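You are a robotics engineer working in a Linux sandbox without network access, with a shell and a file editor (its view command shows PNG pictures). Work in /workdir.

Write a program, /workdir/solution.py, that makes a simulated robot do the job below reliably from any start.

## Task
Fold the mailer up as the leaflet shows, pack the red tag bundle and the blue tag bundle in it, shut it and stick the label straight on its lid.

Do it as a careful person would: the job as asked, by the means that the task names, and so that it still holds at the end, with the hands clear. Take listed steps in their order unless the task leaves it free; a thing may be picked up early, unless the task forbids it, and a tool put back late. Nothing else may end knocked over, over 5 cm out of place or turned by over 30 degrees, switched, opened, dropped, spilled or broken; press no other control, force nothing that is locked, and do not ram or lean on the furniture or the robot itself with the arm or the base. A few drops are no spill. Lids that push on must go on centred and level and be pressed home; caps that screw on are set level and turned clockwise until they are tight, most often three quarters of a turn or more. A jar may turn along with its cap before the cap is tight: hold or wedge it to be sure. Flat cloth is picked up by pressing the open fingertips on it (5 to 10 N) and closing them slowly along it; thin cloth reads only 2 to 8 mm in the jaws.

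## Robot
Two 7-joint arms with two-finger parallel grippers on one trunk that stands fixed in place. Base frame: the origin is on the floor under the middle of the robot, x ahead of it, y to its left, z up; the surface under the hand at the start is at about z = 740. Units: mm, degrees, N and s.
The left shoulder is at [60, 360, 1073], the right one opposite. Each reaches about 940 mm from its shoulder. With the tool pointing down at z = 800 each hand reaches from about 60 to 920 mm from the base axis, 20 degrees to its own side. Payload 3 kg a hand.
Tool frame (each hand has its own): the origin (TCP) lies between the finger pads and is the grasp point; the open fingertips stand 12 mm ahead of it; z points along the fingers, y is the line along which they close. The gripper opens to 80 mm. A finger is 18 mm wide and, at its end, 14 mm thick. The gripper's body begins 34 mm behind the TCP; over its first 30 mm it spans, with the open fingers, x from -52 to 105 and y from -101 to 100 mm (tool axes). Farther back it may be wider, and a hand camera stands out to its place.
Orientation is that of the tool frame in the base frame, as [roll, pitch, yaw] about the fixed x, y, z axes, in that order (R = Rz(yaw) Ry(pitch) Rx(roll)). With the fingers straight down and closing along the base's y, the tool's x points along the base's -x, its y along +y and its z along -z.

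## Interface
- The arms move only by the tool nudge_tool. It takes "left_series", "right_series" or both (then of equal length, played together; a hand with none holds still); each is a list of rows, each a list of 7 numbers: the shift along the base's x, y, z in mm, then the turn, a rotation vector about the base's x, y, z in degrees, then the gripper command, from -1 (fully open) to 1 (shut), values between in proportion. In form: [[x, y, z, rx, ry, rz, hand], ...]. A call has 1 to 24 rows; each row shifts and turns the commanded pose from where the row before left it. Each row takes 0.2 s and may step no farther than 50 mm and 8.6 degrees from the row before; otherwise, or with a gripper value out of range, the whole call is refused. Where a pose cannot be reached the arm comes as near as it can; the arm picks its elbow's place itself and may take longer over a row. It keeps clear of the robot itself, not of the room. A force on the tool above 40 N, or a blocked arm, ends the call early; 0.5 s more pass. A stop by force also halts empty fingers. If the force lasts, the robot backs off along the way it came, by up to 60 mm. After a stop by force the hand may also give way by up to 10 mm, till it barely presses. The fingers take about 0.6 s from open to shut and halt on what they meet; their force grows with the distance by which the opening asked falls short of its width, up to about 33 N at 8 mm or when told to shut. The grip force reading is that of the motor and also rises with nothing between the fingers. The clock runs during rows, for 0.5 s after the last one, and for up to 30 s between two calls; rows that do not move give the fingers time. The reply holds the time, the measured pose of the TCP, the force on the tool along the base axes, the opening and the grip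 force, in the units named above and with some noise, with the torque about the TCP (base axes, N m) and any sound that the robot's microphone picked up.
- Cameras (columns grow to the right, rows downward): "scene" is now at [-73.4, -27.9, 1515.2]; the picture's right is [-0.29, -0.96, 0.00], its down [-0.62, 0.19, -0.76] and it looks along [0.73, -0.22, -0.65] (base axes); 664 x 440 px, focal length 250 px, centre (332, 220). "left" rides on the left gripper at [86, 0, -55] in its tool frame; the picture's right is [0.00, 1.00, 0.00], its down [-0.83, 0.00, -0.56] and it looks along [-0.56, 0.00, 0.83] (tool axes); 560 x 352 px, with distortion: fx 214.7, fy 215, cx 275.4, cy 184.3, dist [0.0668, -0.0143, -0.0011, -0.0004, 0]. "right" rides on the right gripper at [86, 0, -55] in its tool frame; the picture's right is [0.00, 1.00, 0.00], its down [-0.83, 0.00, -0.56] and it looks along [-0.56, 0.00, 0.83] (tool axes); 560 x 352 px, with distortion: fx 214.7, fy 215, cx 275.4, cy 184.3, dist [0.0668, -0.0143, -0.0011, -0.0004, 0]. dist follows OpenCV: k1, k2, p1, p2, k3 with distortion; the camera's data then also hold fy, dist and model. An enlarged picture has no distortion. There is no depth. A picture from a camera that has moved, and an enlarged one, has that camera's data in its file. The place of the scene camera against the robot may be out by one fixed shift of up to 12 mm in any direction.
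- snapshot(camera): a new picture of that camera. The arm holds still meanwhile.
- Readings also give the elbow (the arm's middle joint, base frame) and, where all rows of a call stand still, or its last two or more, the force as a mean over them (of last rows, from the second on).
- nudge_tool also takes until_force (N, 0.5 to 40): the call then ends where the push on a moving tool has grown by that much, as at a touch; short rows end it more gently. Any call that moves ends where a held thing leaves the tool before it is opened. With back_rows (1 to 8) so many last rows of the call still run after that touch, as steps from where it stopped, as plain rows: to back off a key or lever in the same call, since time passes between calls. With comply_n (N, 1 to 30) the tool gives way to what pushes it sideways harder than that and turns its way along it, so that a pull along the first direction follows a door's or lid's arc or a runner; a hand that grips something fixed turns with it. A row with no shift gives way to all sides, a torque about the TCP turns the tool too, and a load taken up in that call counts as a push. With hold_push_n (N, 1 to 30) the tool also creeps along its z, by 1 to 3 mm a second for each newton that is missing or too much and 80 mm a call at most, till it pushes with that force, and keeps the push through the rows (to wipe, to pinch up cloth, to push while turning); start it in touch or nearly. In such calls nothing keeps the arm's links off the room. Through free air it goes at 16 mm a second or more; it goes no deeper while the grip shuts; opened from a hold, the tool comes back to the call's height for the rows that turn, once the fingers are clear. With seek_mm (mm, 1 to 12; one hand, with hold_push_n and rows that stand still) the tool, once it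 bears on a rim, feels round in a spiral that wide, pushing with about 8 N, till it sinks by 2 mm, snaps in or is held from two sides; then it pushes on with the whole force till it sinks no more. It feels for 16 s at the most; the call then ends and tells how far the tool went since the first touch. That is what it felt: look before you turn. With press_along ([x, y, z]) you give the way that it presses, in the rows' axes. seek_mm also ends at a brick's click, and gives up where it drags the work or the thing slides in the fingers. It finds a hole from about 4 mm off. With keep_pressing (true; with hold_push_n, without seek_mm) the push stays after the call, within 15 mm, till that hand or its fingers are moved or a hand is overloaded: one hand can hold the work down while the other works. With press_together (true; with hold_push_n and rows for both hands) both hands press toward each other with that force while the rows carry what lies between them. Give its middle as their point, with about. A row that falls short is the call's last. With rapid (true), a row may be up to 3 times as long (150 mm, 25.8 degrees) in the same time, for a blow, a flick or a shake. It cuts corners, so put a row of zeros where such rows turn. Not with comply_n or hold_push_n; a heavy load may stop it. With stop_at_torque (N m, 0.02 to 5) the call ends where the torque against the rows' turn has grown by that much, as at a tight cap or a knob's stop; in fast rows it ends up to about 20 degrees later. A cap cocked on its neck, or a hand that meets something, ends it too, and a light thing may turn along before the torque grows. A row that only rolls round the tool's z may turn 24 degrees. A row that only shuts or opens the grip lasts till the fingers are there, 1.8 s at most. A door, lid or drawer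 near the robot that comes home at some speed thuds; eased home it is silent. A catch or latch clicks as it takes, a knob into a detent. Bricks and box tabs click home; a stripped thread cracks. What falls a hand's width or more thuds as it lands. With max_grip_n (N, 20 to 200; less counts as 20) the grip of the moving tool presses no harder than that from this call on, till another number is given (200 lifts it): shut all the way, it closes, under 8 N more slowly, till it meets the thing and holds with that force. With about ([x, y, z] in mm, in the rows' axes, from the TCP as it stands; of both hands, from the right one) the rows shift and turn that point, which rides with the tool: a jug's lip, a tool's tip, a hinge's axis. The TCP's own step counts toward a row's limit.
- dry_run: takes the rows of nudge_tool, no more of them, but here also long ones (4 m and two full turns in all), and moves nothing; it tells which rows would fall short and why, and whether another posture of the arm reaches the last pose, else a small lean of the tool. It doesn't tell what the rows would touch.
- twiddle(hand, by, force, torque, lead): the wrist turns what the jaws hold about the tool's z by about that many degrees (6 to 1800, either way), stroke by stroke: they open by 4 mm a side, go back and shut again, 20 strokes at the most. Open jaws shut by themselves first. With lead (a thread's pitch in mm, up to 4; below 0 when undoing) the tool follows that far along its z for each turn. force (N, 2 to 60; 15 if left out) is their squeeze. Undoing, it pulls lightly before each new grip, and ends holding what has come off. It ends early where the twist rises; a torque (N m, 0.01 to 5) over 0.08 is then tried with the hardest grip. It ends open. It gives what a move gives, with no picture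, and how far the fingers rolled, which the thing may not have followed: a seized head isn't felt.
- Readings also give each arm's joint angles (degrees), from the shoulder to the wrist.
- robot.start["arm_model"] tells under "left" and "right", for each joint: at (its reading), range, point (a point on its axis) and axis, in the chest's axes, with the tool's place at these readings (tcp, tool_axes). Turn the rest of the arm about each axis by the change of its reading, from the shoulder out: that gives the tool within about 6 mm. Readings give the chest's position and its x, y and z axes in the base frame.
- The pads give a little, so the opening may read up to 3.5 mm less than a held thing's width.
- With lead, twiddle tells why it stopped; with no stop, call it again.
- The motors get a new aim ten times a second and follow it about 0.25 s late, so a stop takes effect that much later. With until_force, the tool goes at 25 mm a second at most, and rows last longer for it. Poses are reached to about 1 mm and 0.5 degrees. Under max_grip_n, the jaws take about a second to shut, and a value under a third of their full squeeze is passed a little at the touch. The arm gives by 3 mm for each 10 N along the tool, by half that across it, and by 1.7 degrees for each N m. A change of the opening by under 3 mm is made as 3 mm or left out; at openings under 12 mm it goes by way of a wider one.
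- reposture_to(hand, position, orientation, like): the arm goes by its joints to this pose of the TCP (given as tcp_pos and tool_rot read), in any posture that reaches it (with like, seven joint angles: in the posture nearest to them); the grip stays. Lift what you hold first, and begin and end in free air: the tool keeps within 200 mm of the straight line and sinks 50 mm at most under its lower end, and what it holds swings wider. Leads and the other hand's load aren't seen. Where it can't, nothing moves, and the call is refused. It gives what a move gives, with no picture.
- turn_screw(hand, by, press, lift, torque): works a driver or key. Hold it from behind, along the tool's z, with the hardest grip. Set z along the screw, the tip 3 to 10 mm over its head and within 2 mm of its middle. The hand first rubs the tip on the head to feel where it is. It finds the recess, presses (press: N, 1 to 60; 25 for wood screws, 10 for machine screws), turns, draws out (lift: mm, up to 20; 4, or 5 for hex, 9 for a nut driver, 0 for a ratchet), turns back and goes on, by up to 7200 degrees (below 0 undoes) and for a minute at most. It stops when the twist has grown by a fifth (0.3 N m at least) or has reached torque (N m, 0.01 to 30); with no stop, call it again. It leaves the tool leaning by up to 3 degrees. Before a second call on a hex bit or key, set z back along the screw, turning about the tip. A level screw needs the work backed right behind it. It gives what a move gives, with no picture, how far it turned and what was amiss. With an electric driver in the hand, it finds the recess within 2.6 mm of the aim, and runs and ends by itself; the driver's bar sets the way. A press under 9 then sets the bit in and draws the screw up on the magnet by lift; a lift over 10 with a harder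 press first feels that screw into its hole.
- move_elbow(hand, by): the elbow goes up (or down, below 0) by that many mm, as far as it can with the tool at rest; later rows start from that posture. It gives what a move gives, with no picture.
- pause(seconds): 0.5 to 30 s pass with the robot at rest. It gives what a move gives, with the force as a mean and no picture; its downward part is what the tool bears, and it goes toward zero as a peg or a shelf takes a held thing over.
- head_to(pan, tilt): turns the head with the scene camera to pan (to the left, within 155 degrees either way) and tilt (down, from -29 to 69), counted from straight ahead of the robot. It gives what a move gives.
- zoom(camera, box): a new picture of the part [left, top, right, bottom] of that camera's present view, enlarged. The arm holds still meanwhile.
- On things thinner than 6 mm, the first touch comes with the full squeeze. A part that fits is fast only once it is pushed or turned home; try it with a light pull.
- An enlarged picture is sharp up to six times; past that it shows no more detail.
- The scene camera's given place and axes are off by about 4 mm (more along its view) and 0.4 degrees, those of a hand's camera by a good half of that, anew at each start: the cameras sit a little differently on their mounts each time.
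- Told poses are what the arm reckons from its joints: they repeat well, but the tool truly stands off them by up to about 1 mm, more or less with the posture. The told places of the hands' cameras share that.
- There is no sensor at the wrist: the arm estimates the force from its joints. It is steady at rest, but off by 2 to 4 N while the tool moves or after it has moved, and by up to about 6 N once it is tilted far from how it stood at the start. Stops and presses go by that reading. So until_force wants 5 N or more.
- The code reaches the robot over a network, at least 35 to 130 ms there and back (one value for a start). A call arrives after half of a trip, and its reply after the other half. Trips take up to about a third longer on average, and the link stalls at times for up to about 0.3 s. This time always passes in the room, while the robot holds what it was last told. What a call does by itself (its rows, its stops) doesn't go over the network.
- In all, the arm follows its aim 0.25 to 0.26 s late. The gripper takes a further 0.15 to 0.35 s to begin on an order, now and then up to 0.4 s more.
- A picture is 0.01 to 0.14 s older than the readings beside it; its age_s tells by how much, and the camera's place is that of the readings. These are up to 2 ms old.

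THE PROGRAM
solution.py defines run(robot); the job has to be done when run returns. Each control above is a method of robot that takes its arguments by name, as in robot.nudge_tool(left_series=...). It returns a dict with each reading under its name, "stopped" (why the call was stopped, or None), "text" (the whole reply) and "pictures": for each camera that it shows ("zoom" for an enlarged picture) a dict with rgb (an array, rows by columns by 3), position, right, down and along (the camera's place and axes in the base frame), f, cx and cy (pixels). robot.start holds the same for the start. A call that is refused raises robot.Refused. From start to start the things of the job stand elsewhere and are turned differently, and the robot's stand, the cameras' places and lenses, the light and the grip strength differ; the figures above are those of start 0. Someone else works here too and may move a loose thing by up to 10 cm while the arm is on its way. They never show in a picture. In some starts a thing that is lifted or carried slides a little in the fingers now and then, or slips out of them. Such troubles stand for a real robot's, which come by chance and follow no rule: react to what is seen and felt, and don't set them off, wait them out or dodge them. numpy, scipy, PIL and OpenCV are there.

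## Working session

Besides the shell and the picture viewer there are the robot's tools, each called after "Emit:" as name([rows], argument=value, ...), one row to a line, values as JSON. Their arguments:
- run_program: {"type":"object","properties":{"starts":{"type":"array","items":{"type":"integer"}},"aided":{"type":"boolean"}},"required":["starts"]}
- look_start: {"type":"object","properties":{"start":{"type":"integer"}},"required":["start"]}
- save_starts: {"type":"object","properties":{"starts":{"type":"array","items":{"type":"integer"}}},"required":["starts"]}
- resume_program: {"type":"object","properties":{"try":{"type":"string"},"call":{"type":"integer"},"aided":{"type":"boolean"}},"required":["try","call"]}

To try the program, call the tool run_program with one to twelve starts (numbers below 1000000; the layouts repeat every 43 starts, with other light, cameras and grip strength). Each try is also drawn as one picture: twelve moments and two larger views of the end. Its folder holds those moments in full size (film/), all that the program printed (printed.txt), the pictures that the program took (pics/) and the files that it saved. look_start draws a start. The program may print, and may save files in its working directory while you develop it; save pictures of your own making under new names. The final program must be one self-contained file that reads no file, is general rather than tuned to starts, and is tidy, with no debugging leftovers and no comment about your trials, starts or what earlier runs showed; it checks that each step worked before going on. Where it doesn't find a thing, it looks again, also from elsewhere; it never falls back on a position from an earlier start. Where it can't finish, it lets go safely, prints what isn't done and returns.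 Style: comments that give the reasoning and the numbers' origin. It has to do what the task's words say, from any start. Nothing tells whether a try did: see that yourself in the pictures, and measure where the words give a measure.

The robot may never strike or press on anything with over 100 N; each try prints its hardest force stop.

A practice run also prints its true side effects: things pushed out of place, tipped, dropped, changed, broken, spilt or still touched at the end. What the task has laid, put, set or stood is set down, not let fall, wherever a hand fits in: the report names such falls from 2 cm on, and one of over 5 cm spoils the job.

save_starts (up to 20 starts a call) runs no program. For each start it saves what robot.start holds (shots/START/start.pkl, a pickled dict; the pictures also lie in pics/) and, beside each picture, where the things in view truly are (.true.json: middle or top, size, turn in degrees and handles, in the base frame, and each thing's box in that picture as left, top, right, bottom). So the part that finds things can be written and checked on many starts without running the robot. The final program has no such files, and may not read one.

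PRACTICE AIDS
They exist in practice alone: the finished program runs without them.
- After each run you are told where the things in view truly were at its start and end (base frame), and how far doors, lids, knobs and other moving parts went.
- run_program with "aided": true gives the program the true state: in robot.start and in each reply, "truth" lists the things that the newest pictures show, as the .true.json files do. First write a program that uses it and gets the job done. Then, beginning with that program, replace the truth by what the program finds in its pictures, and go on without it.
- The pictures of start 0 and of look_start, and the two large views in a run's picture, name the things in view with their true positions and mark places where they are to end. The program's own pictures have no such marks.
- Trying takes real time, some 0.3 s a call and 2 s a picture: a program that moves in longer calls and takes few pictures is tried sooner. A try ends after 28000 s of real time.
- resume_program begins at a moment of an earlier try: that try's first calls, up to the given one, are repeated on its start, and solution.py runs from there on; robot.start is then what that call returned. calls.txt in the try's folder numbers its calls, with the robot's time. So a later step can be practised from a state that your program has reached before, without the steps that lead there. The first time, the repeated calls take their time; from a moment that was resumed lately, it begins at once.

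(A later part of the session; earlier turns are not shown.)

```bash
cd /workdir; cat src/f_finish.py
```

```text
# ------------------------------------------------------------------ shutting and labelling

def lid_lines(lid, tuck):
    """(y, z) of the tuck flap's crease and the directions of lid and flap, with the lid `lid` degrees open."""
    along_lid, along_flap = np.array([-cos(lid), sin(lid)]), np.array([-cos(lid - tuck), sin(lid - tuck)])
    return np.array([DEPTH, RIM]) + LID * along_lid, along_lid, along_flap


def flap_pinch(box, lid, tuck, opening=0, distance=40):
    crease, _, along_flap = lid_lines(lid, tuck)
    y, z = crease + distance * along_flap
    return Section(box(20, 0), box.way(0, -1), box.way(1, 0)).pose(-y, z, 90 - lid + tuck, opening, pitch=10)


def span(box, lid, tuck, on_lid=40, opening=None, roll=None):
    """The rear fingertip on the lid, `on_lid` from the flap's crease, and the front one 25 mm down the flap."""
    crease, along_lid, along_flap = lid_lines(lid, tuck)
    rear = crease - on_lid * along_lid + HALF_CARD * along_lid[::-1] * (1, -1)
    gap = rear - (crease + 25 * along_flap + HALF_CARD * along_flap[::-1] * (1, -1))
    opening = np.hypot(*gap) if opening is None else opening
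    roll = np.degrees(np.arctan2(gap[1], gap[0])) if roll is None else roll
    return Section(box(0, 0), box.way(0, -1), box.way(1, 0)).pose(
        -rear[0], rear[1], roll, opening, -opening / 2, TIP + 9 * sin(12), pitch=12)


LABEL_PITCH = -45   # the wrist leans to the left: off the wall, and bent enough however the feeder is turned
LABEL_X = 20.5      # the leaflet shows the label this far right of the lid's middle
LID_TOP = RIM + HALF_CARD


def label_end(frame, z, fold, roll, opening=0, pitch=LABEL_PITCH, deeper=0):
    """The lower pad under the free end of a label that lies at height z and is bent up by `fold`.

    The label bends 28 mm from that end, which rests 11 mm up the pad, or so much `deeper`.
    """
    section = Section(frame(0, -14.2, z - HALF_CARD), frame.way(0, 1), frame.way(1, 0))
    return section.arc(28.3, fold, -roll, opening, -opening / 2, TIP - 11 - deeper, pitch)


def label_slope(frame, z, slope, roll, pitch=LABEL_PITCH, deeper=0):
    """The same pinch on a label that touches only with its far edge and rises from there by `slope`."""
    section = Section(frame(0, 42.5, z - HALF_CARD), frame.way(0, 1), frame.way(1, 0))
    return section.arc(85, slope, -roll, 0, 0, TIP - 11 - deeper, pitch)


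def inching(start, end):
    """Openings for rows in which one pad has to stay put: the fingers may lag the arm by 0.75 s."""
    return np.repeat(steps(start, end, 4), 4)


class Job(Folding):
    """Shutting and labelling, and the order of it all."""

    def anchor(self):
        """Hold the box down with the left fingertips on the outer edge of its left wall, clear of the lid."""
        arms = self.arms
        for _ in range(3):
            self.set_wings()
            # With less lean the two wrists meet; with more, the box creeps out from under the fingertips.
            axes = downward(self.box.way(-1, 0), self.box.way(-1, 0), 38)
            at = lambda z: Pose(self.box(-WIDTH, 0, z), axes, 76).backed(TIP)
            arms.swing_to('left', at(130).shifted(self.box.way(-40, 0)), AT_ANCHOR)
            arms.settle('left', at(68))
            if self.unmoved('right'):
                arms.go('left', [at(52)] * 2, step=3)       # presses with about 15 N
                return
            self.weigh_anchor()
        raise Trouble('the box does not stay in its place')

    def weigh_anchor(self):
        self.arms.go('left', [self.arms.aim['left'].raised(z) for z in (22, 112)])

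    def crease_tuck(self):
        """Fold the tuck flap forward. The lid leans back meanwhile, which spares the wrist that much roll."""
        arms = self.arms
        self.anchor()
        box = self.box
        arms.swing_to('right', flap_pinch(box, 90, 0, distance=110), AT_TUCK)
        arms.go('right', [flap_pinch(box, 90, 0, 60, 90), flap_pinch(box, 90, 0, 60)])
        arms.grip('right', 0)
        self.pinches('right', 'tuck flap')
        arms.go('right', [flap_pinch(box, 90 + 50 * fold / 107, fold) for fold in steps(0, 107, 7)])
        arms.wait(2)
        arms.go('right', [flap_pinch(box, np.interp(fold, (62, 107), (90, 140)), fold) for fold in steps(107, 62, 7)]
                + [flap_pinch(box, 90, 62, 30)] * 3 + [flap_pinch(box, 96, 62, 50, 85)])
        self.folds.update(lid=-14, tuck=57)
        self.weigh_anchor()
        self.rest('right')
        self.rest('left')

    def lower_lid(self):
        """Draw the lid forward, bend the tuck flap in between two fingertips, feed it behind the front wall."""
        arms, box, bent = self.arms, self.box, 120
        pull, first = lambda lid: span(box, lid, 60, 9, 80, -15), 102 - self.folds['lid']
        arms.swing_to('right', pull(114).raised(70), (18, 32, 0, 92, 16, 60, -65))
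        arms.go('right', [pull(first).raised(40)] + [pull(lid) for lid in (first, *steps(first, 43, 5))])
        arms.go('right', [span(box, 42, 45, opening=80), span(box, 42, 45)])
        arms.go('right', [span(box, np.interp(tuck, (45, bent), (42, 35)), tuck) for tuck in steps(45, bent, 6)])
        arms.go('right', [span(box, lid, bent) for lid in steps(35, 21, 2)])
        # The flap's tip is 13 mm in. The front finger swings off it while the rear one takes the lid on down.
        press = lambda lid: span(box, lid, bent, opening=np.interp(lid, (4, 12), (20, 54)),
                                 roll=np.interp(lid, (2, 15, 21), (0, -18, 12)))
        arms.go('right', [press(21)] * 2 + [press(lid) for lid in (*steps(21, 15, 1.5), *steps(15, -4, 2))])
        arms.go('right', press(0).raised(15))

    def shut(self):
        arms = self.arms
        for _ in range(3):
            self.anchor()
            jammed = True
            with contextlib.suppress(Trouble):
                self.lower_lid()
                jammed = False
            arms.go('right', [arms.aim['right'].opened(70).raised(z) for z in (0, 0, 150)])
            self.weigh_anchor()
            self.rest('left')
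            arms.go('right', [self.over_flap('right', 230)] * 2)
            # A lid whose flap has missed springs far up. The last 10 degrees do not show in the outline.
            view = arms.look('right')
            fit = max((Fit([view], MAILER, self.box, {**self.folds, 'lid': lid, 'tuck': 90}, {'lid': 15, 'tuck': 15})
                       for lid in (80, 60, 40, 20)), key=Fit.merit)
            self.box, self.folds = fit.frame, fit.folds
            if self.folds['lid'] > 72 and not jammed:
                self.folds.update(lid=90, tuck=90)
                return
        raise Trouble('the lid does not stay shut')

    def find_label(self):
        """Look at the label from above; if it is not there, look for it anew."""
        for _ in range(2):
            self.rest('right')
            # The room's wall may be 125 mm from the label, so the hand stays within the feeder's own outline.
            self.arms.go('right', [Pose(self.label(0, 0, 200) + 45 * Y, downward(-Y, Y, 15), 80)] * 2)
            found = see_label(self.arms.look('right'), self.edge)
            self.rest('right')
            if found:
                self.label = found
                return
            self.seek_label()

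    def take_label(self):
        """Lift the label's free end on the lower pad till it lies flat there, pinch it and peel the label off."""
        arms, roll = self.arms, 30
        lift = lambda fold, opening: label_end(self.label, FEEDER_HEIGHT, fold, roll, opening)
        for _ in range(4):
            self.find_label()
            outside = lift(-15, 60).shifted(self.label.way(0, -25))
            arms.swing_to('right', outside.raised(55), arms.roomy_posture('right', outside.raised(35)))
            check = fit_label(arms.look('right'), self.label, FEEDER_HEIGHT)
            if check.support < 10 or check.frame.gap(self.label, 40) > 10:      # it has been moved meanwhile
                continue
            arms.settle('right', outside)
            arms.go('right', [lift(fold, 60) for fold in (-15, *steps(-15, 90 - roll, 8))], step=8)
            arms.go('right', [lift(90 - roll, opening) for opening in inching(60, 0)])
            arms.go('right', [label_slope(self.label, FEEDER_HEIGHT, slope, roll) for slope in (22, 35, 50)], step=5)
            arms.go('right', [arms.aim['right'].shifted(self.label.way(0, -15, z)) for z in (25, 25)], step=10)
            view = arms.look('right')
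            bed = np.array([self.label(x, y, FEEDER_HEIGHT) for x in range(-20, 21, 5) for y in range(10, 36, 5)])
            if view.sample(view.paper, view.project(bed)).mean() < .4:
                return
        raise Trouble('the label does not come off the feeder')

    def label_place(self):
        return Frame(*self.box(LABEL_X, DEPTH - LID / 2)[:2], self.box.yaw)

    def sight_label(self):
        """Measure the box and how the label sits in the pinch, both in one picture from the left hand."""
        arms = self.arms
        # Its face is square to that camera, with the table behind it.
        shown = Pose((max(430, self.edge + 70), -130, TABLE + 200), downward(-X, -Y, 40), 0)
        arms.swing_to('right', shown, AT_REST)
        for aside in (30, 90):
            arms.go('left', [Pose(shown.place + (aside, 150, 130), downward(Y, Y, 15), 80)] * 2)
            # Seen as if the hand held it flat on the table, it is measured like anything that lies there.
            view = self.measure('left').views[0].carried(arms.pose('right'), label_slope(Frame(0, 0, 0), 0, 0, 90))
            fit = max((fit_label(view, Frame(-40 * sin(skew), 40 * cos(skew) - 40, skew), 0) for skew in (0, -18, 18)),
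                      key=lambda fit: fit.support)
            if fit.support >= 15:
                self.rest('left')
                return fit
        raise Trouble('the label does not show in the hand')

    def bring_label(self):
        """Hold the label over its place. Gives the frame to lay it in, the most roll, and how it is held."""
        arms = self.arms
        for _ in range(3):
            # The hand makes up for what the label has slid and turned in the pinch.
            held = self.sight_label().frame
            x, y, _ = held.to_own(Z * TABLE - Y * 42.5)
            goal = Frame(*self.label_place()(x, 0)[:2], self.box.yaw)
            pitch, deeper = LABEL_PITCH - wrap(held.yaw), y + 42.5
            roll = np.interp(pitch, (-70, -45), (48, 58))       # the low side of the hand just clears the table
            over = label_slope(goal, LID_TOP + 30, 32, roll, pitch, deeper)
            arms.swing_to('right', over.raised(45), arms.roomy_posture('right', over))
            arms.go('right', [over] * 2)
            if self.unmoved('right'):
                return goal, roll, pitch, deeper
            arms.go('right', over.raised(100))
        raise Trouble('the box does not stay in its place')

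    def stick_label(self):
        """Touch the lid with the label's far edge, roll the label down on it and get the pad off the glue."""
        arms, (goal, most, pitch, deeper) = self.arms, self.bring_label()
        slope = lambda z, angle: label_slope(goal, LID_TOP + z, angle, most, pitch, deeper)

        def end(fold, roll, opening, z=0, share=1):
            return label_end(goal, LID_TOP + z, fold, roll, opening, pitch, deeper * share)

        # Until its far part lies on the lid, the label would turn on an opened pad. Bent this steeply, it gets
        # there as soon as the back of the lower finger does, whose corner is 11 mm from the bend.
        steep = np.clip(np.degrees(np.arctan2(FINGER, 11 - deeper)), 50, 85)
        arms.settle('right', slope(15, 37))
        bends = ((38, 9), (19 + steep / 2, 5), (steep, 2), (steep, -1))
        arms.go('right', [slope(0, angle) for angle in steps(40, 20, 3)]
                + [end(fold, min(90 - fold, most), 0, z) for fold, z in bends], step=3, swing=4)
        # The glue holds on the pad about as well as on the lid. So the hand stands up until the free fingertip
        # holds the label down, and only then does the other finger draw away.
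        rising = lambda t: end(steep + (28 - steep) * t, 90 - steep + (steep - 95.5) * t, 40, 0, 1 - t)
        arms.go('right', [end(steep, 90 - steep, opening, -.5) for opening in inching(0, 40)]
                + [rising(t) for t in steps(0, 1, .1)])
        holding = arms.aim['right']
        away = holding.axes[:, 1] * np.sign(holding.axes[:, 1] @ goal.way(0, -1))
        arms.go('right', [holding.shifted(away * (opening - 40) / 2).opened(opening)
                          for opening in (*steps(40, 70, 3), 70, 70)])
        arms.go('right', [arms.aim['right'].raised(z) for z in (10, 25, 55, 85)])

    def smooth_label(self):
        """Press the label on at six places, with about 10 N each."""
        arms = self.arms
        above = lambda: self.over_flap('right', 170).shifted(self.box.way(-80, 0))
        arms.swing_to('right', above(), AT_REST)       # the elbow comes in from the wall
        arms.wait(.5)
        self.measure('right')
        place = self.label_place()
        press = lambda x, z, opening: Pose(place(x, 0, LID_TOP + z + TIP), downward(place.way(1, 0)), opening)
        for x, opening in ((-15, 50), (15, 50), (15, 0), (-15, 0)):
            arms.settle('right', press(x, 12, opening))
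            arms.go('right', [press(x, -5, opening)] * 3 + [press(x, 12, opening)], step=3)
        arms.go('right', [above()] * 2)
        fit = fit_label(self.measure('right').views[0], self.label_place(), LID_TOP)
        self.rest('right')
        if fit.support < 20 or fit.frame.gap(self.label_place(), 50) > 15:
            raise Trouble('the label does not lie straight in its place')

    def let_go(self):
        """Set down a bundle that is still held, then open both hands and lift them clear."""
        arms = self.arms
        failures = (Trouble, arms.robot.Refused)
        arms.sync(*HANDS)
        with contextlib.suppress(*failures):
            if self.holds_bundle():
                arms.feel('left', arms.aim['left'].raised(TABLE + TIP + 5 - arms.aim['left'].place[2]))
        for hand in HANDS:
            with contextlib.suppress(*failures):
                held = arms.aim[hand].opened(min(arms.opening(hand) + 20, 80))
                clear = held.backed(40)
                arms.go(hand, [held] * 4 + [clear, clear.raised(max(TABLE + 260 - clear.place[2], 0))], step=20)

    def plan(self):
        """The steps in the leaflet's order, each with the part of the job that it belongs to."""
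        side = lambda hand: [(f'the {hand} wall', step, hand)
                             for step in (self.ears, self.raise_side, self.roll_side, self.lock_side)]
        front = (self.get_hold, self.front_wall, self.take_lid, self.crease_front)
        return [('finding the things', self.survey), ('making room', self.park_bundles),
                *[('the front wall', step) for step in front],
                ('the back wall', self.back_wall), *side('right'), ('the left wall', self.change_sides), *side('left'),
                ("the lid's wings", self.wings), ('the tuck flap', self.crease_tuck),
                ('packing the bundles', self.fill), ('shutting the lid', self.shut),
                *[('the label', step) for step in (self.take_label, self.stick_label, self.smooth_label)]]


def run(robot):
    job = Job(robot)
    plan = job.plan()
    for done, (_, step, *arguments) in enumerate(plan):
        try:
            step(*arguments)
        except (Trouble, robot.Refused) as trouble:
            job.let_go()
            print(f"Stopped: {trouble}. Not done: {', '.join(dict.fromkeys(part for part, *_ in plan[done:]))}.")
            return
```

```bash
cd /workdir; sed -n 1,420p src/e_job.py
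```

```text
# ------------------------------------------------------------------ the table and the bundles

SIDE = {'right': 1, 'left': -1}
OTHER = {'right': 'left', 'left': 'right'}
GRIP_X = 50.0       # the front wall and the tuck flap are pinched this far from the middle
BUNDLE_GRIP = 20    # N; the lightest grip that the robot offers
BUNDLE_OPENING = 56     # 8 mm to spare on either side; any wider, and a finger would reach the parts behind the slots


class Bench:
    """What is known about the table, and the ways to find out."""

    def __init__(self, robot):
        self.arms = Arms(robot)
        self.box, self.folds, self.bundles = None, {}, {}
        self.edge = self.leaflet = self.label = self.whole_view = None

    def rest(self, hand, height=290):
        self.arms.swing_to(hand, at_rest(hand, height), AT_REST)

    def overview(self):
        """The work area from the head; hands that are 460 mm up hide none of it."""
        for hand in HANDS:
            self.rest(hand, 460)
        if self.whole_view is None:
            self.arms.call('head_to', pan=0, tilt=48)
            self.whole_view = self.arms.look('scene')
        return self.arms.zoom(self.whole_view, np.array([580, -40, TABLE]), 680)

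    def hand_views(self):
        """Pictures from both hands that cover the work area between them."""
        for hand, y, camera in (('left', 330, Y), ('right', -330, -Y), ('left', 330, -X), ('right', -330, -X)):
            self.rest(hand)
            self.arms.go(hand, Pose((500, y, TABLE + 290), downward(camera), 80))
            view = self.arms.look(hand)
            self.rest(hand)
            yield view

    def seek(self, what, see, view=None):
        """The first thing that `see` finds, from the head or else from the hands."""
        found = see(view or self.overview())
        views = self.hand_views()
        while not found:
            view = next(views, None)
            if view is None:
                raise Trouble(f'the {what} is nowhere to be seen')
            found = see(view)
        return found

    def seek_blank(self, view=None):
        self.box = self.seek('flat mailer', lambda v: see_blank(v, self.edge), view).frame

    def seek_label(self, view=None):
        self.label = self.seek('label', lambda v: see_label(v, self.edge), view)

    def seek_bundle(self, colour, view=None):
        # Farther left than the left hand's resting place stand other red and blue things.
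        self.bundles[colour] = self.seek(colour + ' bundle', lambda v: next(
            (frame for frame in see_bundles(v, colour, self.edge) if frame.y < 560), None), view)

    def survey(self):
        view = self.overview()
        self.edge = self.seek("table's edge", see_edge, view)
        self.leaflet = see_leaflet(view, self.edge)
        self.seek_blank(view)
        self.seek_label(view)
        for colour in ('red', 'blue'):
            self.seek_bundle(colour, view)
        # The head's camera may be out by 20 mm, a hand's by a quarter of that.
        rough = self.edge
        self.edge = next((x for x in map(see_edge, self.hand_views()) if x and abs(x - rough) < 45), None)
        if self.edge is None:
            raise Trouble("the hands' cameras do not find the table's edge where the head's does")

    def calibrate(self):
        """Find how each hand's camera sits, from the flat blank seen with the hand turned two ways.

        Tells whether the blank lay still meanwhile.
        """
        views = []
        self.rest('right')
        for hand in HANDS:
            for camera in (-SIDE[hand] * Y, -X):
                self.arms.go(hand, [Pose(self.box(0, 40, 170) + 30 * camera, downward(camera), 80)] * 2)
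                views.append(self.arms.look(hand))
            self.rest(hand)
        fit = Fit(views, MAILER, self.box, mounts=('left', 'left', 'right', 'right'))
        if fit.support < 600 or fit.bare > .02:
            return False
        self.box = fit.frame
        self.arms.mounts.update(fit.mounts)
        return True

    def measure(self, hand, **loose):
        """Bring the mailer's place and the named folds up to date from where that hand is."""
        loose = {name.replace('_', ' '): spread for name, spread in loose.items()}
        # A fold that has been worked is known to a few degrees; an untouched one is flat.
        loose = {**{name: 3 for name in self.folds}, **loose}
        folds = {name: self.folds.get(name, 0) for name in loose}
        view = self.arms.look(hand)
        fit_from = lambda start: Fit([view], MAILER, start, folds, loose, reaches=(24, 12, 6, 3, 2))
        fit = fit_from(self.box)
        if fit.support < 90 or fit.bare > .03:      # it may have been moved: try from where most card shows, too
            start, _ = search(view, view.card - view.table.astype(float), MAILER, folds, self.box, 130, 40)
            fit = max(fit, fit_from(start), key=Fit.merit)
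        if fit.frame.gap(self.box) > 10:        # a fold may have taken up some of that first misfit
            fit = max(fit, fit_from(fit.frame), key=Fit.merit)
        if fit.support < 40 or fit.bare > .1:
            raise Trouble('the mailer is not as it should be by now')
        self.box, self.folds = fit.frame, fit.folds
        return fit

    def unmoved(self, *hands):
        """Whether the mailer still lies where it was measured, as seen from a hand that is about to touch it."""
        fit = Fit([self.arms.look(hand) for hand in hands], MAILER, self.box, self.folds)
        return fit.support >= 25 and fit.bare < .05 and fit.frame.gap(self.box) < 12

    def has_left(self, view, fold, was):
        """Whether the card is gone from where it would stand out, were that fold still at the angle `was`."""
        then, now = (view.cover(MAILER.polygons(self.box, folds)) for folds in ({**self.folds, fold: was}, self.folds))
        beyond = (then > now) & view.clear
        return beyond.sum() > 100 and view.card[beyond].mean() < .5

    def look_down(self, hand, **loose):
        """Measure the mailer from above the upright lid, whose flap reaches up to 214 mm."""
        self.arms.go(hand, [Pose(self.box(0, 0, 260), downward(self.box.way(0, -1)), 80)] * 2)
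        return self.measure(hand, **loose)

    def watch(self):
        """Measure the mailer from the right hand's resting place, which is out of the left hand's way."""
        self.arms.go('right', Pose(at_rest('right', 290).place, downward(-Y), 80))
        self.measure('right')

    def carry_box(self, goal):
        """Take the box to another place by its finished right wall, gripped in front of the wing."""
        arms, start = self.arms, self.box
        grip = lambda box, opening=0, height=44: wall_grip(box, 'right', opening, height, -36)
        arms.go('right', [grip(start, 30, 245), grip(start, 30, 90), grip(start, 30)] + [grip(start)] * 4)
        arms.go('right', [grip(start.toward(goal, t)) for t in steps(0, 1, .1)])
        arms.go('right', [grip(goal, 30)] * 3 + [grip(goal, 30, 245)])
        self.box = goal


class Bundles(Bench):
    """Moving the tag bundles."""

    def bundle_grip(self, bundle, offset):
        """The left hand's grip across a bundle, `offset` from its middle toward the camera's end."""
        bearing = np.degrees(np.arctan2(*(bundle.origin - SHOULDER['left'])[1::-1]))
        # The last joint is in the middle of its range with the camera 140 degrees round from the arm.
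        camera = heading(bearing + 140 + wrap(bundle.yaw - bearing - 140, 180))
        for lean in (0, 8, 15, 22):     # a far bundle is reached with the wrist leaning back
            axes = downward(camera, camera * np.sign(camera @ -heading(bearing)), lean)
            pose = Pose(bundle(0, 0, 5 + TIP * cos(lean) + 9 * sin(lean)) + camera * offset, axes, BUNDLE_OPENING)
            if max(stretch('left', pose), stretch('left', pose.raised(120))) < 700:
                break
        return pose

    def holds_bundle(self):
        return self.arms.aim['left'].opening == 0 and 32 < self.arms.opening('left') < 46

    def sight_bundle(self, colour, offset, height):
        """Look at a bundle from that height over its grip; tells whether it lies where it was last seen."""
        last = self.bundles[colour]
        self.arms.settle('left', self.bundle_grip(last, offset).raised(height))
        near = [frame for frame in see_bundles(self.arms.look('left'), colour, self.edge) if frame.gap(last, 0) < 150]
        if near:
            self.bundles[colour] = Frame(near[0].x, near[0].y, last.yaw + wrap(near[0].yaw - last.yaw, 180))
        elif height > 100:
            self.seek_bundle(colour)
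        return bool(near) and self.bundles[colour].gap(last, 46) < height / 4

    def take_bundle(self, colour, offset):
        """Pick it up; gives the grip as it would be with the bundle lying at the base's origin."""
        arms = self.arms
        for _ in range(8):
            if not (self.sight_bundle(colour, offset, 120) and self.sight_bundle(colour, offset, 40)):
                continue
            bundle = self.bundles[colour]
            grip = self.bundle_grip(bundle, offset)
            with contextlib.suppress(Trouble):      # a finger that lands on it shows in the opening below
                arms.go('left', [grip.raised(25), grip, grip], step=10)
                arms.grip('left', 0, 5, max_grip_n=BUNDLE_GRIP)
            if self.holds_bundle():
                own = Frame(bundle.x, bundle.y, bundle.yaw + 180 * (grip.axes[:, 0] @ bundle.way(1, 0) < 0))
                return Pose(own.to_own(grip.place), own.axes.T @ grip.axes, 0)
            self.drop_grip()
        raise Trouble(f'the {colour} bundle could not be gripped')

    @staticmethod
    def carrying(grip, frame, height):
        """The hand's pose that has the bundle at that frame, with its underside so high."""
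        return Pose(frame.to_base(grip.place) + Z * height, frame.axes @ grip.axes, 0)

    def drop_grip(self):
        self.arms.grip('left', BUNDLE_OPENING)
        self.arms.go('left', self.arms.aim['left'].raised(120), max_grip_n=200)

    def park_bundles(self):
        """Set both bundles down to the left of where the mailer is folded."""
        # Another job's parts lie there, from 108 to 302 mm behind the table's edge. The strip before them
        # serves unless it is too near the shoulder for the elbow; then the strip behind them is within reach.
        if self.edge > 360:
            slots = [Frame(self.edge + 46, y, 90) for y in (490, 380)]
        else:
            slots = [Frame(self.edge + 365, y, 180) for y in (420, 340)]
        for colour, slot in zip(sorted(self.bundles, key=lambda c: self.bundles[c].gap(slots[0], 0)), slots):
            for _ in range(4):
                grip = self.take_bundle(colour, 0)
                # Low, so that a slip is harmless, but over the other bundle; first to the strip, then along it.
                way = [self.arms.aim['left'].raised(26),
                       self.carrying(grip, Frame(slot.x, min(self.bundles[colour].y, slot.y), slot.yaw), 26),
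                       self.carrying(grip, slot, 26)]
                self.arms.go('left', way, step=30)
                if self.holds_bundle():
                    self.arms.go('left', [self.carrying(grip, slot, .5)] * 2, step=6)
                    self.drop_grip()
                    self.bundles[colour] = slot
                    break
                self.drop_grip()
                self.seek_bundle(colour)
            else:
                raise Trouble(f'the {colour} bundle keeps slipping out')
        self.rest('left')

    def pack(self, colour, x):
        """Lay a bundle on the mailer's floor, lengthwise from front to back, at that x."""
        arms = self.arms
        # Gripped near its front end, the hand stays clear of the lid.
        grip = self.take_bundle(colour, 30)
        at = lambda x, y, z: self.carrying(grip, Frame(*self.box(x, y)[:2], self.box.yaw - 90), z)
        lifted = arms.aim['left'].raised(26)
        arms.go('left', [lifted, lifted.shifted(Y * min(0, 270 - lifted.place[1]))], step=30)
        self.watch()
        arms.go('left', [at(-190, -30, 26), at(-150, -70, 80), at(x, -57, 80)], step=30)
        if self.holds_bundle():
            self.watch()        # the bundle would hide a box that has been moved away from the left camera
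            arms.go('left', [at(x, -57, 80)] * 2, step=30)
            self.measure('left')
            # The palm meets the front wall's top with the bundle 6 mm over the floor. A bundle that has slid
            # forward in the fingers lands on that wall instead, and is tried again farther in.
            for y in (3, 10, 17):
                arms.go('left', [at(x, y - 30, 78), at(x, y, 74), at(x, y, 74)], step=20)
                arms.feel('left', at(x, y, 8.5))
                if arms.aim['left'].place[2] < at(x, y, 40).place[2]:
                    break
            else:
                raise Trouble(f'the {colour} bundle does not go into the box')
            # Pushed against the back wall, it leaves room for the tuck flap.
            arms.go('left', [arms.aim['left'].shifted(self.box.way(0, 6, .5))] * 2, step=3)
            arms.grip('left', 45)
        arms.go('left', [at(x, y, z).opened(45) for y, z in ((3, 70), (-20, 230))], max_grip_n=200)

    def shift_back(self, x):
        """Grip a bundle that lies against the front wall, at that x, and take it to the back wall."""
        arms = self.arms
        at = lambda y, z, opening: Pose(self.box(x, y, z), downward(self.box.way(0, -1)), opening)
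        arms.go('left', [at(-50, 230, 48), at(-34, 90, 48), at(-34, 90, 48)])
        arms.feel('left', at(-34, 26, 48))
        arms.grip('left', 0, 5, max_grip_n=BUNDLE_GRIP)
        arms.go('left', [arms.aim['left'].shifted(self.box.way(0, 13, 1))] * 2, step=3)
        arms.grip('left', 45)
        arms.go('left', [at(-27, 90, 45), at(-50, 230, 45)], max_grip_n=200)

    def make_room(self, colour):
        """The hand reaches 102 mm to either side of a bundle, lower than the walls' tops."""
        if (abs(self.box.to_own(self.bundles[colour].origin)[:2]) < (200, 165)).all():
            self.look_down('right')
            self.carry_box(Frame(*self.box(0, 100)[:2], self.box.yaw))
            self.rest('right')

    def fill(self):
        """Pack until both bundles are seen in the box, clear of the tuck flap's way down the front wall."""
        inside, colour = {}, 'red'
        for _ in range(8):
            if colour:
                self.make_room(colour)
                self.pack(colour, -30 if any(x > 0 for x, _ in inside.values()) else 30)
            view, packed = self.look_down('left').views[0], colour
            inside = {colour: place for colour in self.bundles if (place := see_packed(view, colour, self.box))}
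            colour = next((colour for colour in self.bundles if colour not in inside), None)
            if colour:
                self.rest('left')
                if packed not in inside:
                    self.seek_bundle(colour)
                continue
            x, front = min(inside.values(), key=lambda place: place[1])
            if front > -44:     # against the back wall a bundle ends at -39; the flap takes up from -53 to -50
                return
            self.shift_back(x)
        raise Trouble('the bundles do not get to their places in the box')


# ------------------------------------------------------------------ folding
# Creasing and pinching poses keep the named point of the finger on the card as it swings about its crease.

def front_pinch(box, fold, opening=0, height=0, tip=0):
    """The right hand's pinch on the front wall; `tip` raises the floor about the back crease."""
    crease = box(GRIP_X, DEPTH - 2 * DEPTH * cos(tip), height + 2 * DEPTH * sin(tip))
    return Section(crease, box.way(0, 1), box.way(1, 0)).arc(47, fold, fold - 90, opening)


def front_hook(box, fold, out=0):
    """The lower pad under the blank's front edge, which is lifted by `fold` about the back crease."""
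    section = Section(box(GRIP_X, DEPTH), box.way(0, 1), box.way(1, 0))
    return section.arc(165 + out, fold, np.interp(fold, (0, 9), (-21, -27)), 56, -28, TIP - 15)


def front_rub(box, fold, out=0):
    """The same from the bare table: the pad's very end pushes on that edge, 3 mm or 7 N, till it gets under it."""
    by = lambda folds, values: np.interp(fold, folds, values)
    section, opening = Section(box(GRIP_X, DEPTH), box.way(0, 1), box.way(1, 0)), by((30, 58), (80, 56))
    return section.arc(165 + out - by((0, 2, 25, 45), (3, 4, 4, 0)), fold, by((13, 35), (-2.6, -27)),
                       opening, -opening / 2, TIP - by((25, 50), (1, 12)))


def tuck_pinch(box, hand, fold, opening=0, height=0, back=0, lag=0, pitch=14, x=GRIP_X):
    """A pinch 40 mm up the tuck flap, with the back wall and the lid in one plane at `fold`.

    The flap trails that plane by `lag` degrees; `back` withdraws the hand along the flap.
    """
    s = SIDE[hand]
    section = Section(box(s * x, DEPTH, height), box.way(0, -1), box.way(s, 0))
    u = -(WALL + LID) * cos(fold) - (40 + back) * cos(fold - lag)
    h = (WALL + LID) * sin(fold) + (40 + back) * sin(fold - lag)
    return section.pose(u, h + HALF_CARD, fold - lag - 90, opening, pitch=pitch)


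def holder(box, hand, opening=0, height=0):
    """The pinch that holds the lid upright, with the wrist leaning away from the other hand.

    The lid's crease gives by 4 degrees, so the back wall then leans out by 2 or 3: the side walls'
    tops only fit between front and back wall while these do not lean in.
    """
    return tuck_pinch(box, hand, 90.3, opening, height, lag=-1.2, pitch=25)


def ear_pose(box, hand, end, wall, fold, radius, height, opening, across=0, ahead=0, yaw=None, pitch=0):
    """A tool point (see Section.pose) on an ear, `radius` from its crease and `height` up the wall.

    `end` is 1 for the back wall and -1 for the front one, which stands at `wall` degrees.
    """
    s, yaw = SIDE[hand], fold if yaw is None else yaw
    up = box.way(0, end * cos(wall), sin(wall))
    along = lambda a: box.way(s * cos(a), -end * sin(wall) * sin(a), cos(wall) * sin(a))
    axes = tool_axes(-up * cos(pitch) - along(yaw) * sin(pitch), end * along(yaw))
    point = box(85 * s, DEPTH * end, HALF_CARD) + up * height + along(fold) * radius
    return Pose(point - along(yaw - 90) * across - axes[:, 2] * ahead, axes, opening)


def wall_grip(box, hand, opening=0, height=44, y=-8):
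    return Pose(box(85 * SIDE[hand], y, height), downward(box.way(0, -1)), opening)


class Folding(Bundles):
    """Folding the blank into an open box.

    A crease keeps about two thirds of what it is bent beyond 14 degrees, so whatever has to
    stand by itself is bent well past its place and then let back.
    """

    def pinches(self, hand, what):
        if not 1.5 < self.arms.opening(hand) < 6:       # the card reads 2.8 mm, empty jaws 0
            raise Trouble(f'the {hand} hand has not got the {what}')

    def stations(self):
        """Where the mailer lies for the first folds, for its right side and for its left side."""
        # 590 mm out, both arms work round it with room to spare; a forearm passes up to 210 mm behind it.
        x = min(590, self.leaflet - 228)
        # The feeder ends 75 mm left of the label; at the three stations the right hand reaches out that low
        # by 215, 335 and 205 mm.
        clear = self.label.y + 75 + 10
        return (Frame(490 + (self.edge - 285) * .35, max(0, clear + 215), -22),
                Frame(x, max(50, clear + 335), -62), Frame(x, max(-50, clear + 205), -108))

    def slide_blank(self, goal, near, straight):
        """Drag the blank with one fingertip pair of each hand until it is that near to the goal."""
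        # Leaning outward keeps the wrists apart; leaning more, the left camera would graze the parts beside it.
        arms, lean = self.arms, {'left': 10, 'right': 16}
        for _ in range(12):
            middle, target = self.box(0, 40), goal(0, 40)     # 105 mm round this point there is card all over
            way, twist = target - middle, wrap(goal.yaw - self.box.yaw)
            if abs(way[0]) < near and abs(way[1]) < 2 * near and abs(twist) < straight:
                return
            # The card lags the fingers by a tenth of the way and a quarter of the turn.
            length = np.linalg.norm(way)
            way *= 1 + min(.1 * length + 4, 12) / max(length, 4)
            twist = np.clip(1.25 * twist + 8 * np.sign(twist) * (abs(twist) > 4), -70, 70) * (abs(twist) > straight / 2)

            # Where the right hand would meet the feeder, it pulls alone, at the middle.
            alone = np.linalg.norm(middle - 105 * heading(90 - twist / 2) - 55 * Y - self.label(0, 40)) < 205
            aside = {'left': 105 * Y + 10 * Z, 'right': 105 * Y} if alone else dict.fromkeys(HANDS, 0)
            twist *= not alone

            def pressing(hand, share, z):
                spot = middle + way * share - SIDE[hand] * 105 * heading(90 + twist * (share - .5)) + aside[hand]
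                return Pose(spot + Z * z, downward(-SIDE[hand] * Y, -SIDE[hand] * Y, lean[hand]), 0)

            hands = lambda shares, z: {hand: [pressing(hand, share, z) for share in shares] for hand in HANDS}

            arms.move(**hands([0, 0], 150))
            if self.follow_blank() > 15:        # it has been moved meanwhile
                continue
            try:
                arms.move(**hands([0, 0], 23))
            except Trouble:     # elbows that have wandered inward bring the wrists together
                arms.move(**hands([0], 150))
                for hand in HANDS:
                    self.rest(hand)
                continue
            arms.sync(*HANDS)
            arms.move(**hands([0, 0], 14.3), step=3)      # 2.5 mm into the card presses with about 8 N
            with contextlib.suppress(Trouble):      # a stroke that is cut short only leaves more for the next
                arms.move(**hands(steps(0, 1, 8 / (length + 105 * abs(np.radians(twist)) + 1)), 14.3))
            arms.move(**{hand: arms.aim[hand].raised(10) for hand in HANDS}, step=4)
            arms.move(**{hand: [arms.aim[hand].raised(125)] * 2 for hand in HANDS})
            turned = Frame(0, 0, self.box.yaw + .75 * twist)
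            middle = (arms.aim['left'].place + arms.aim['right'].place) / 2 - aside['right']
            self.box = Frame(*(middle - .07 * way - turned.way(0, 40))[:2], turned.yaw)
            self.follow_blank()
```

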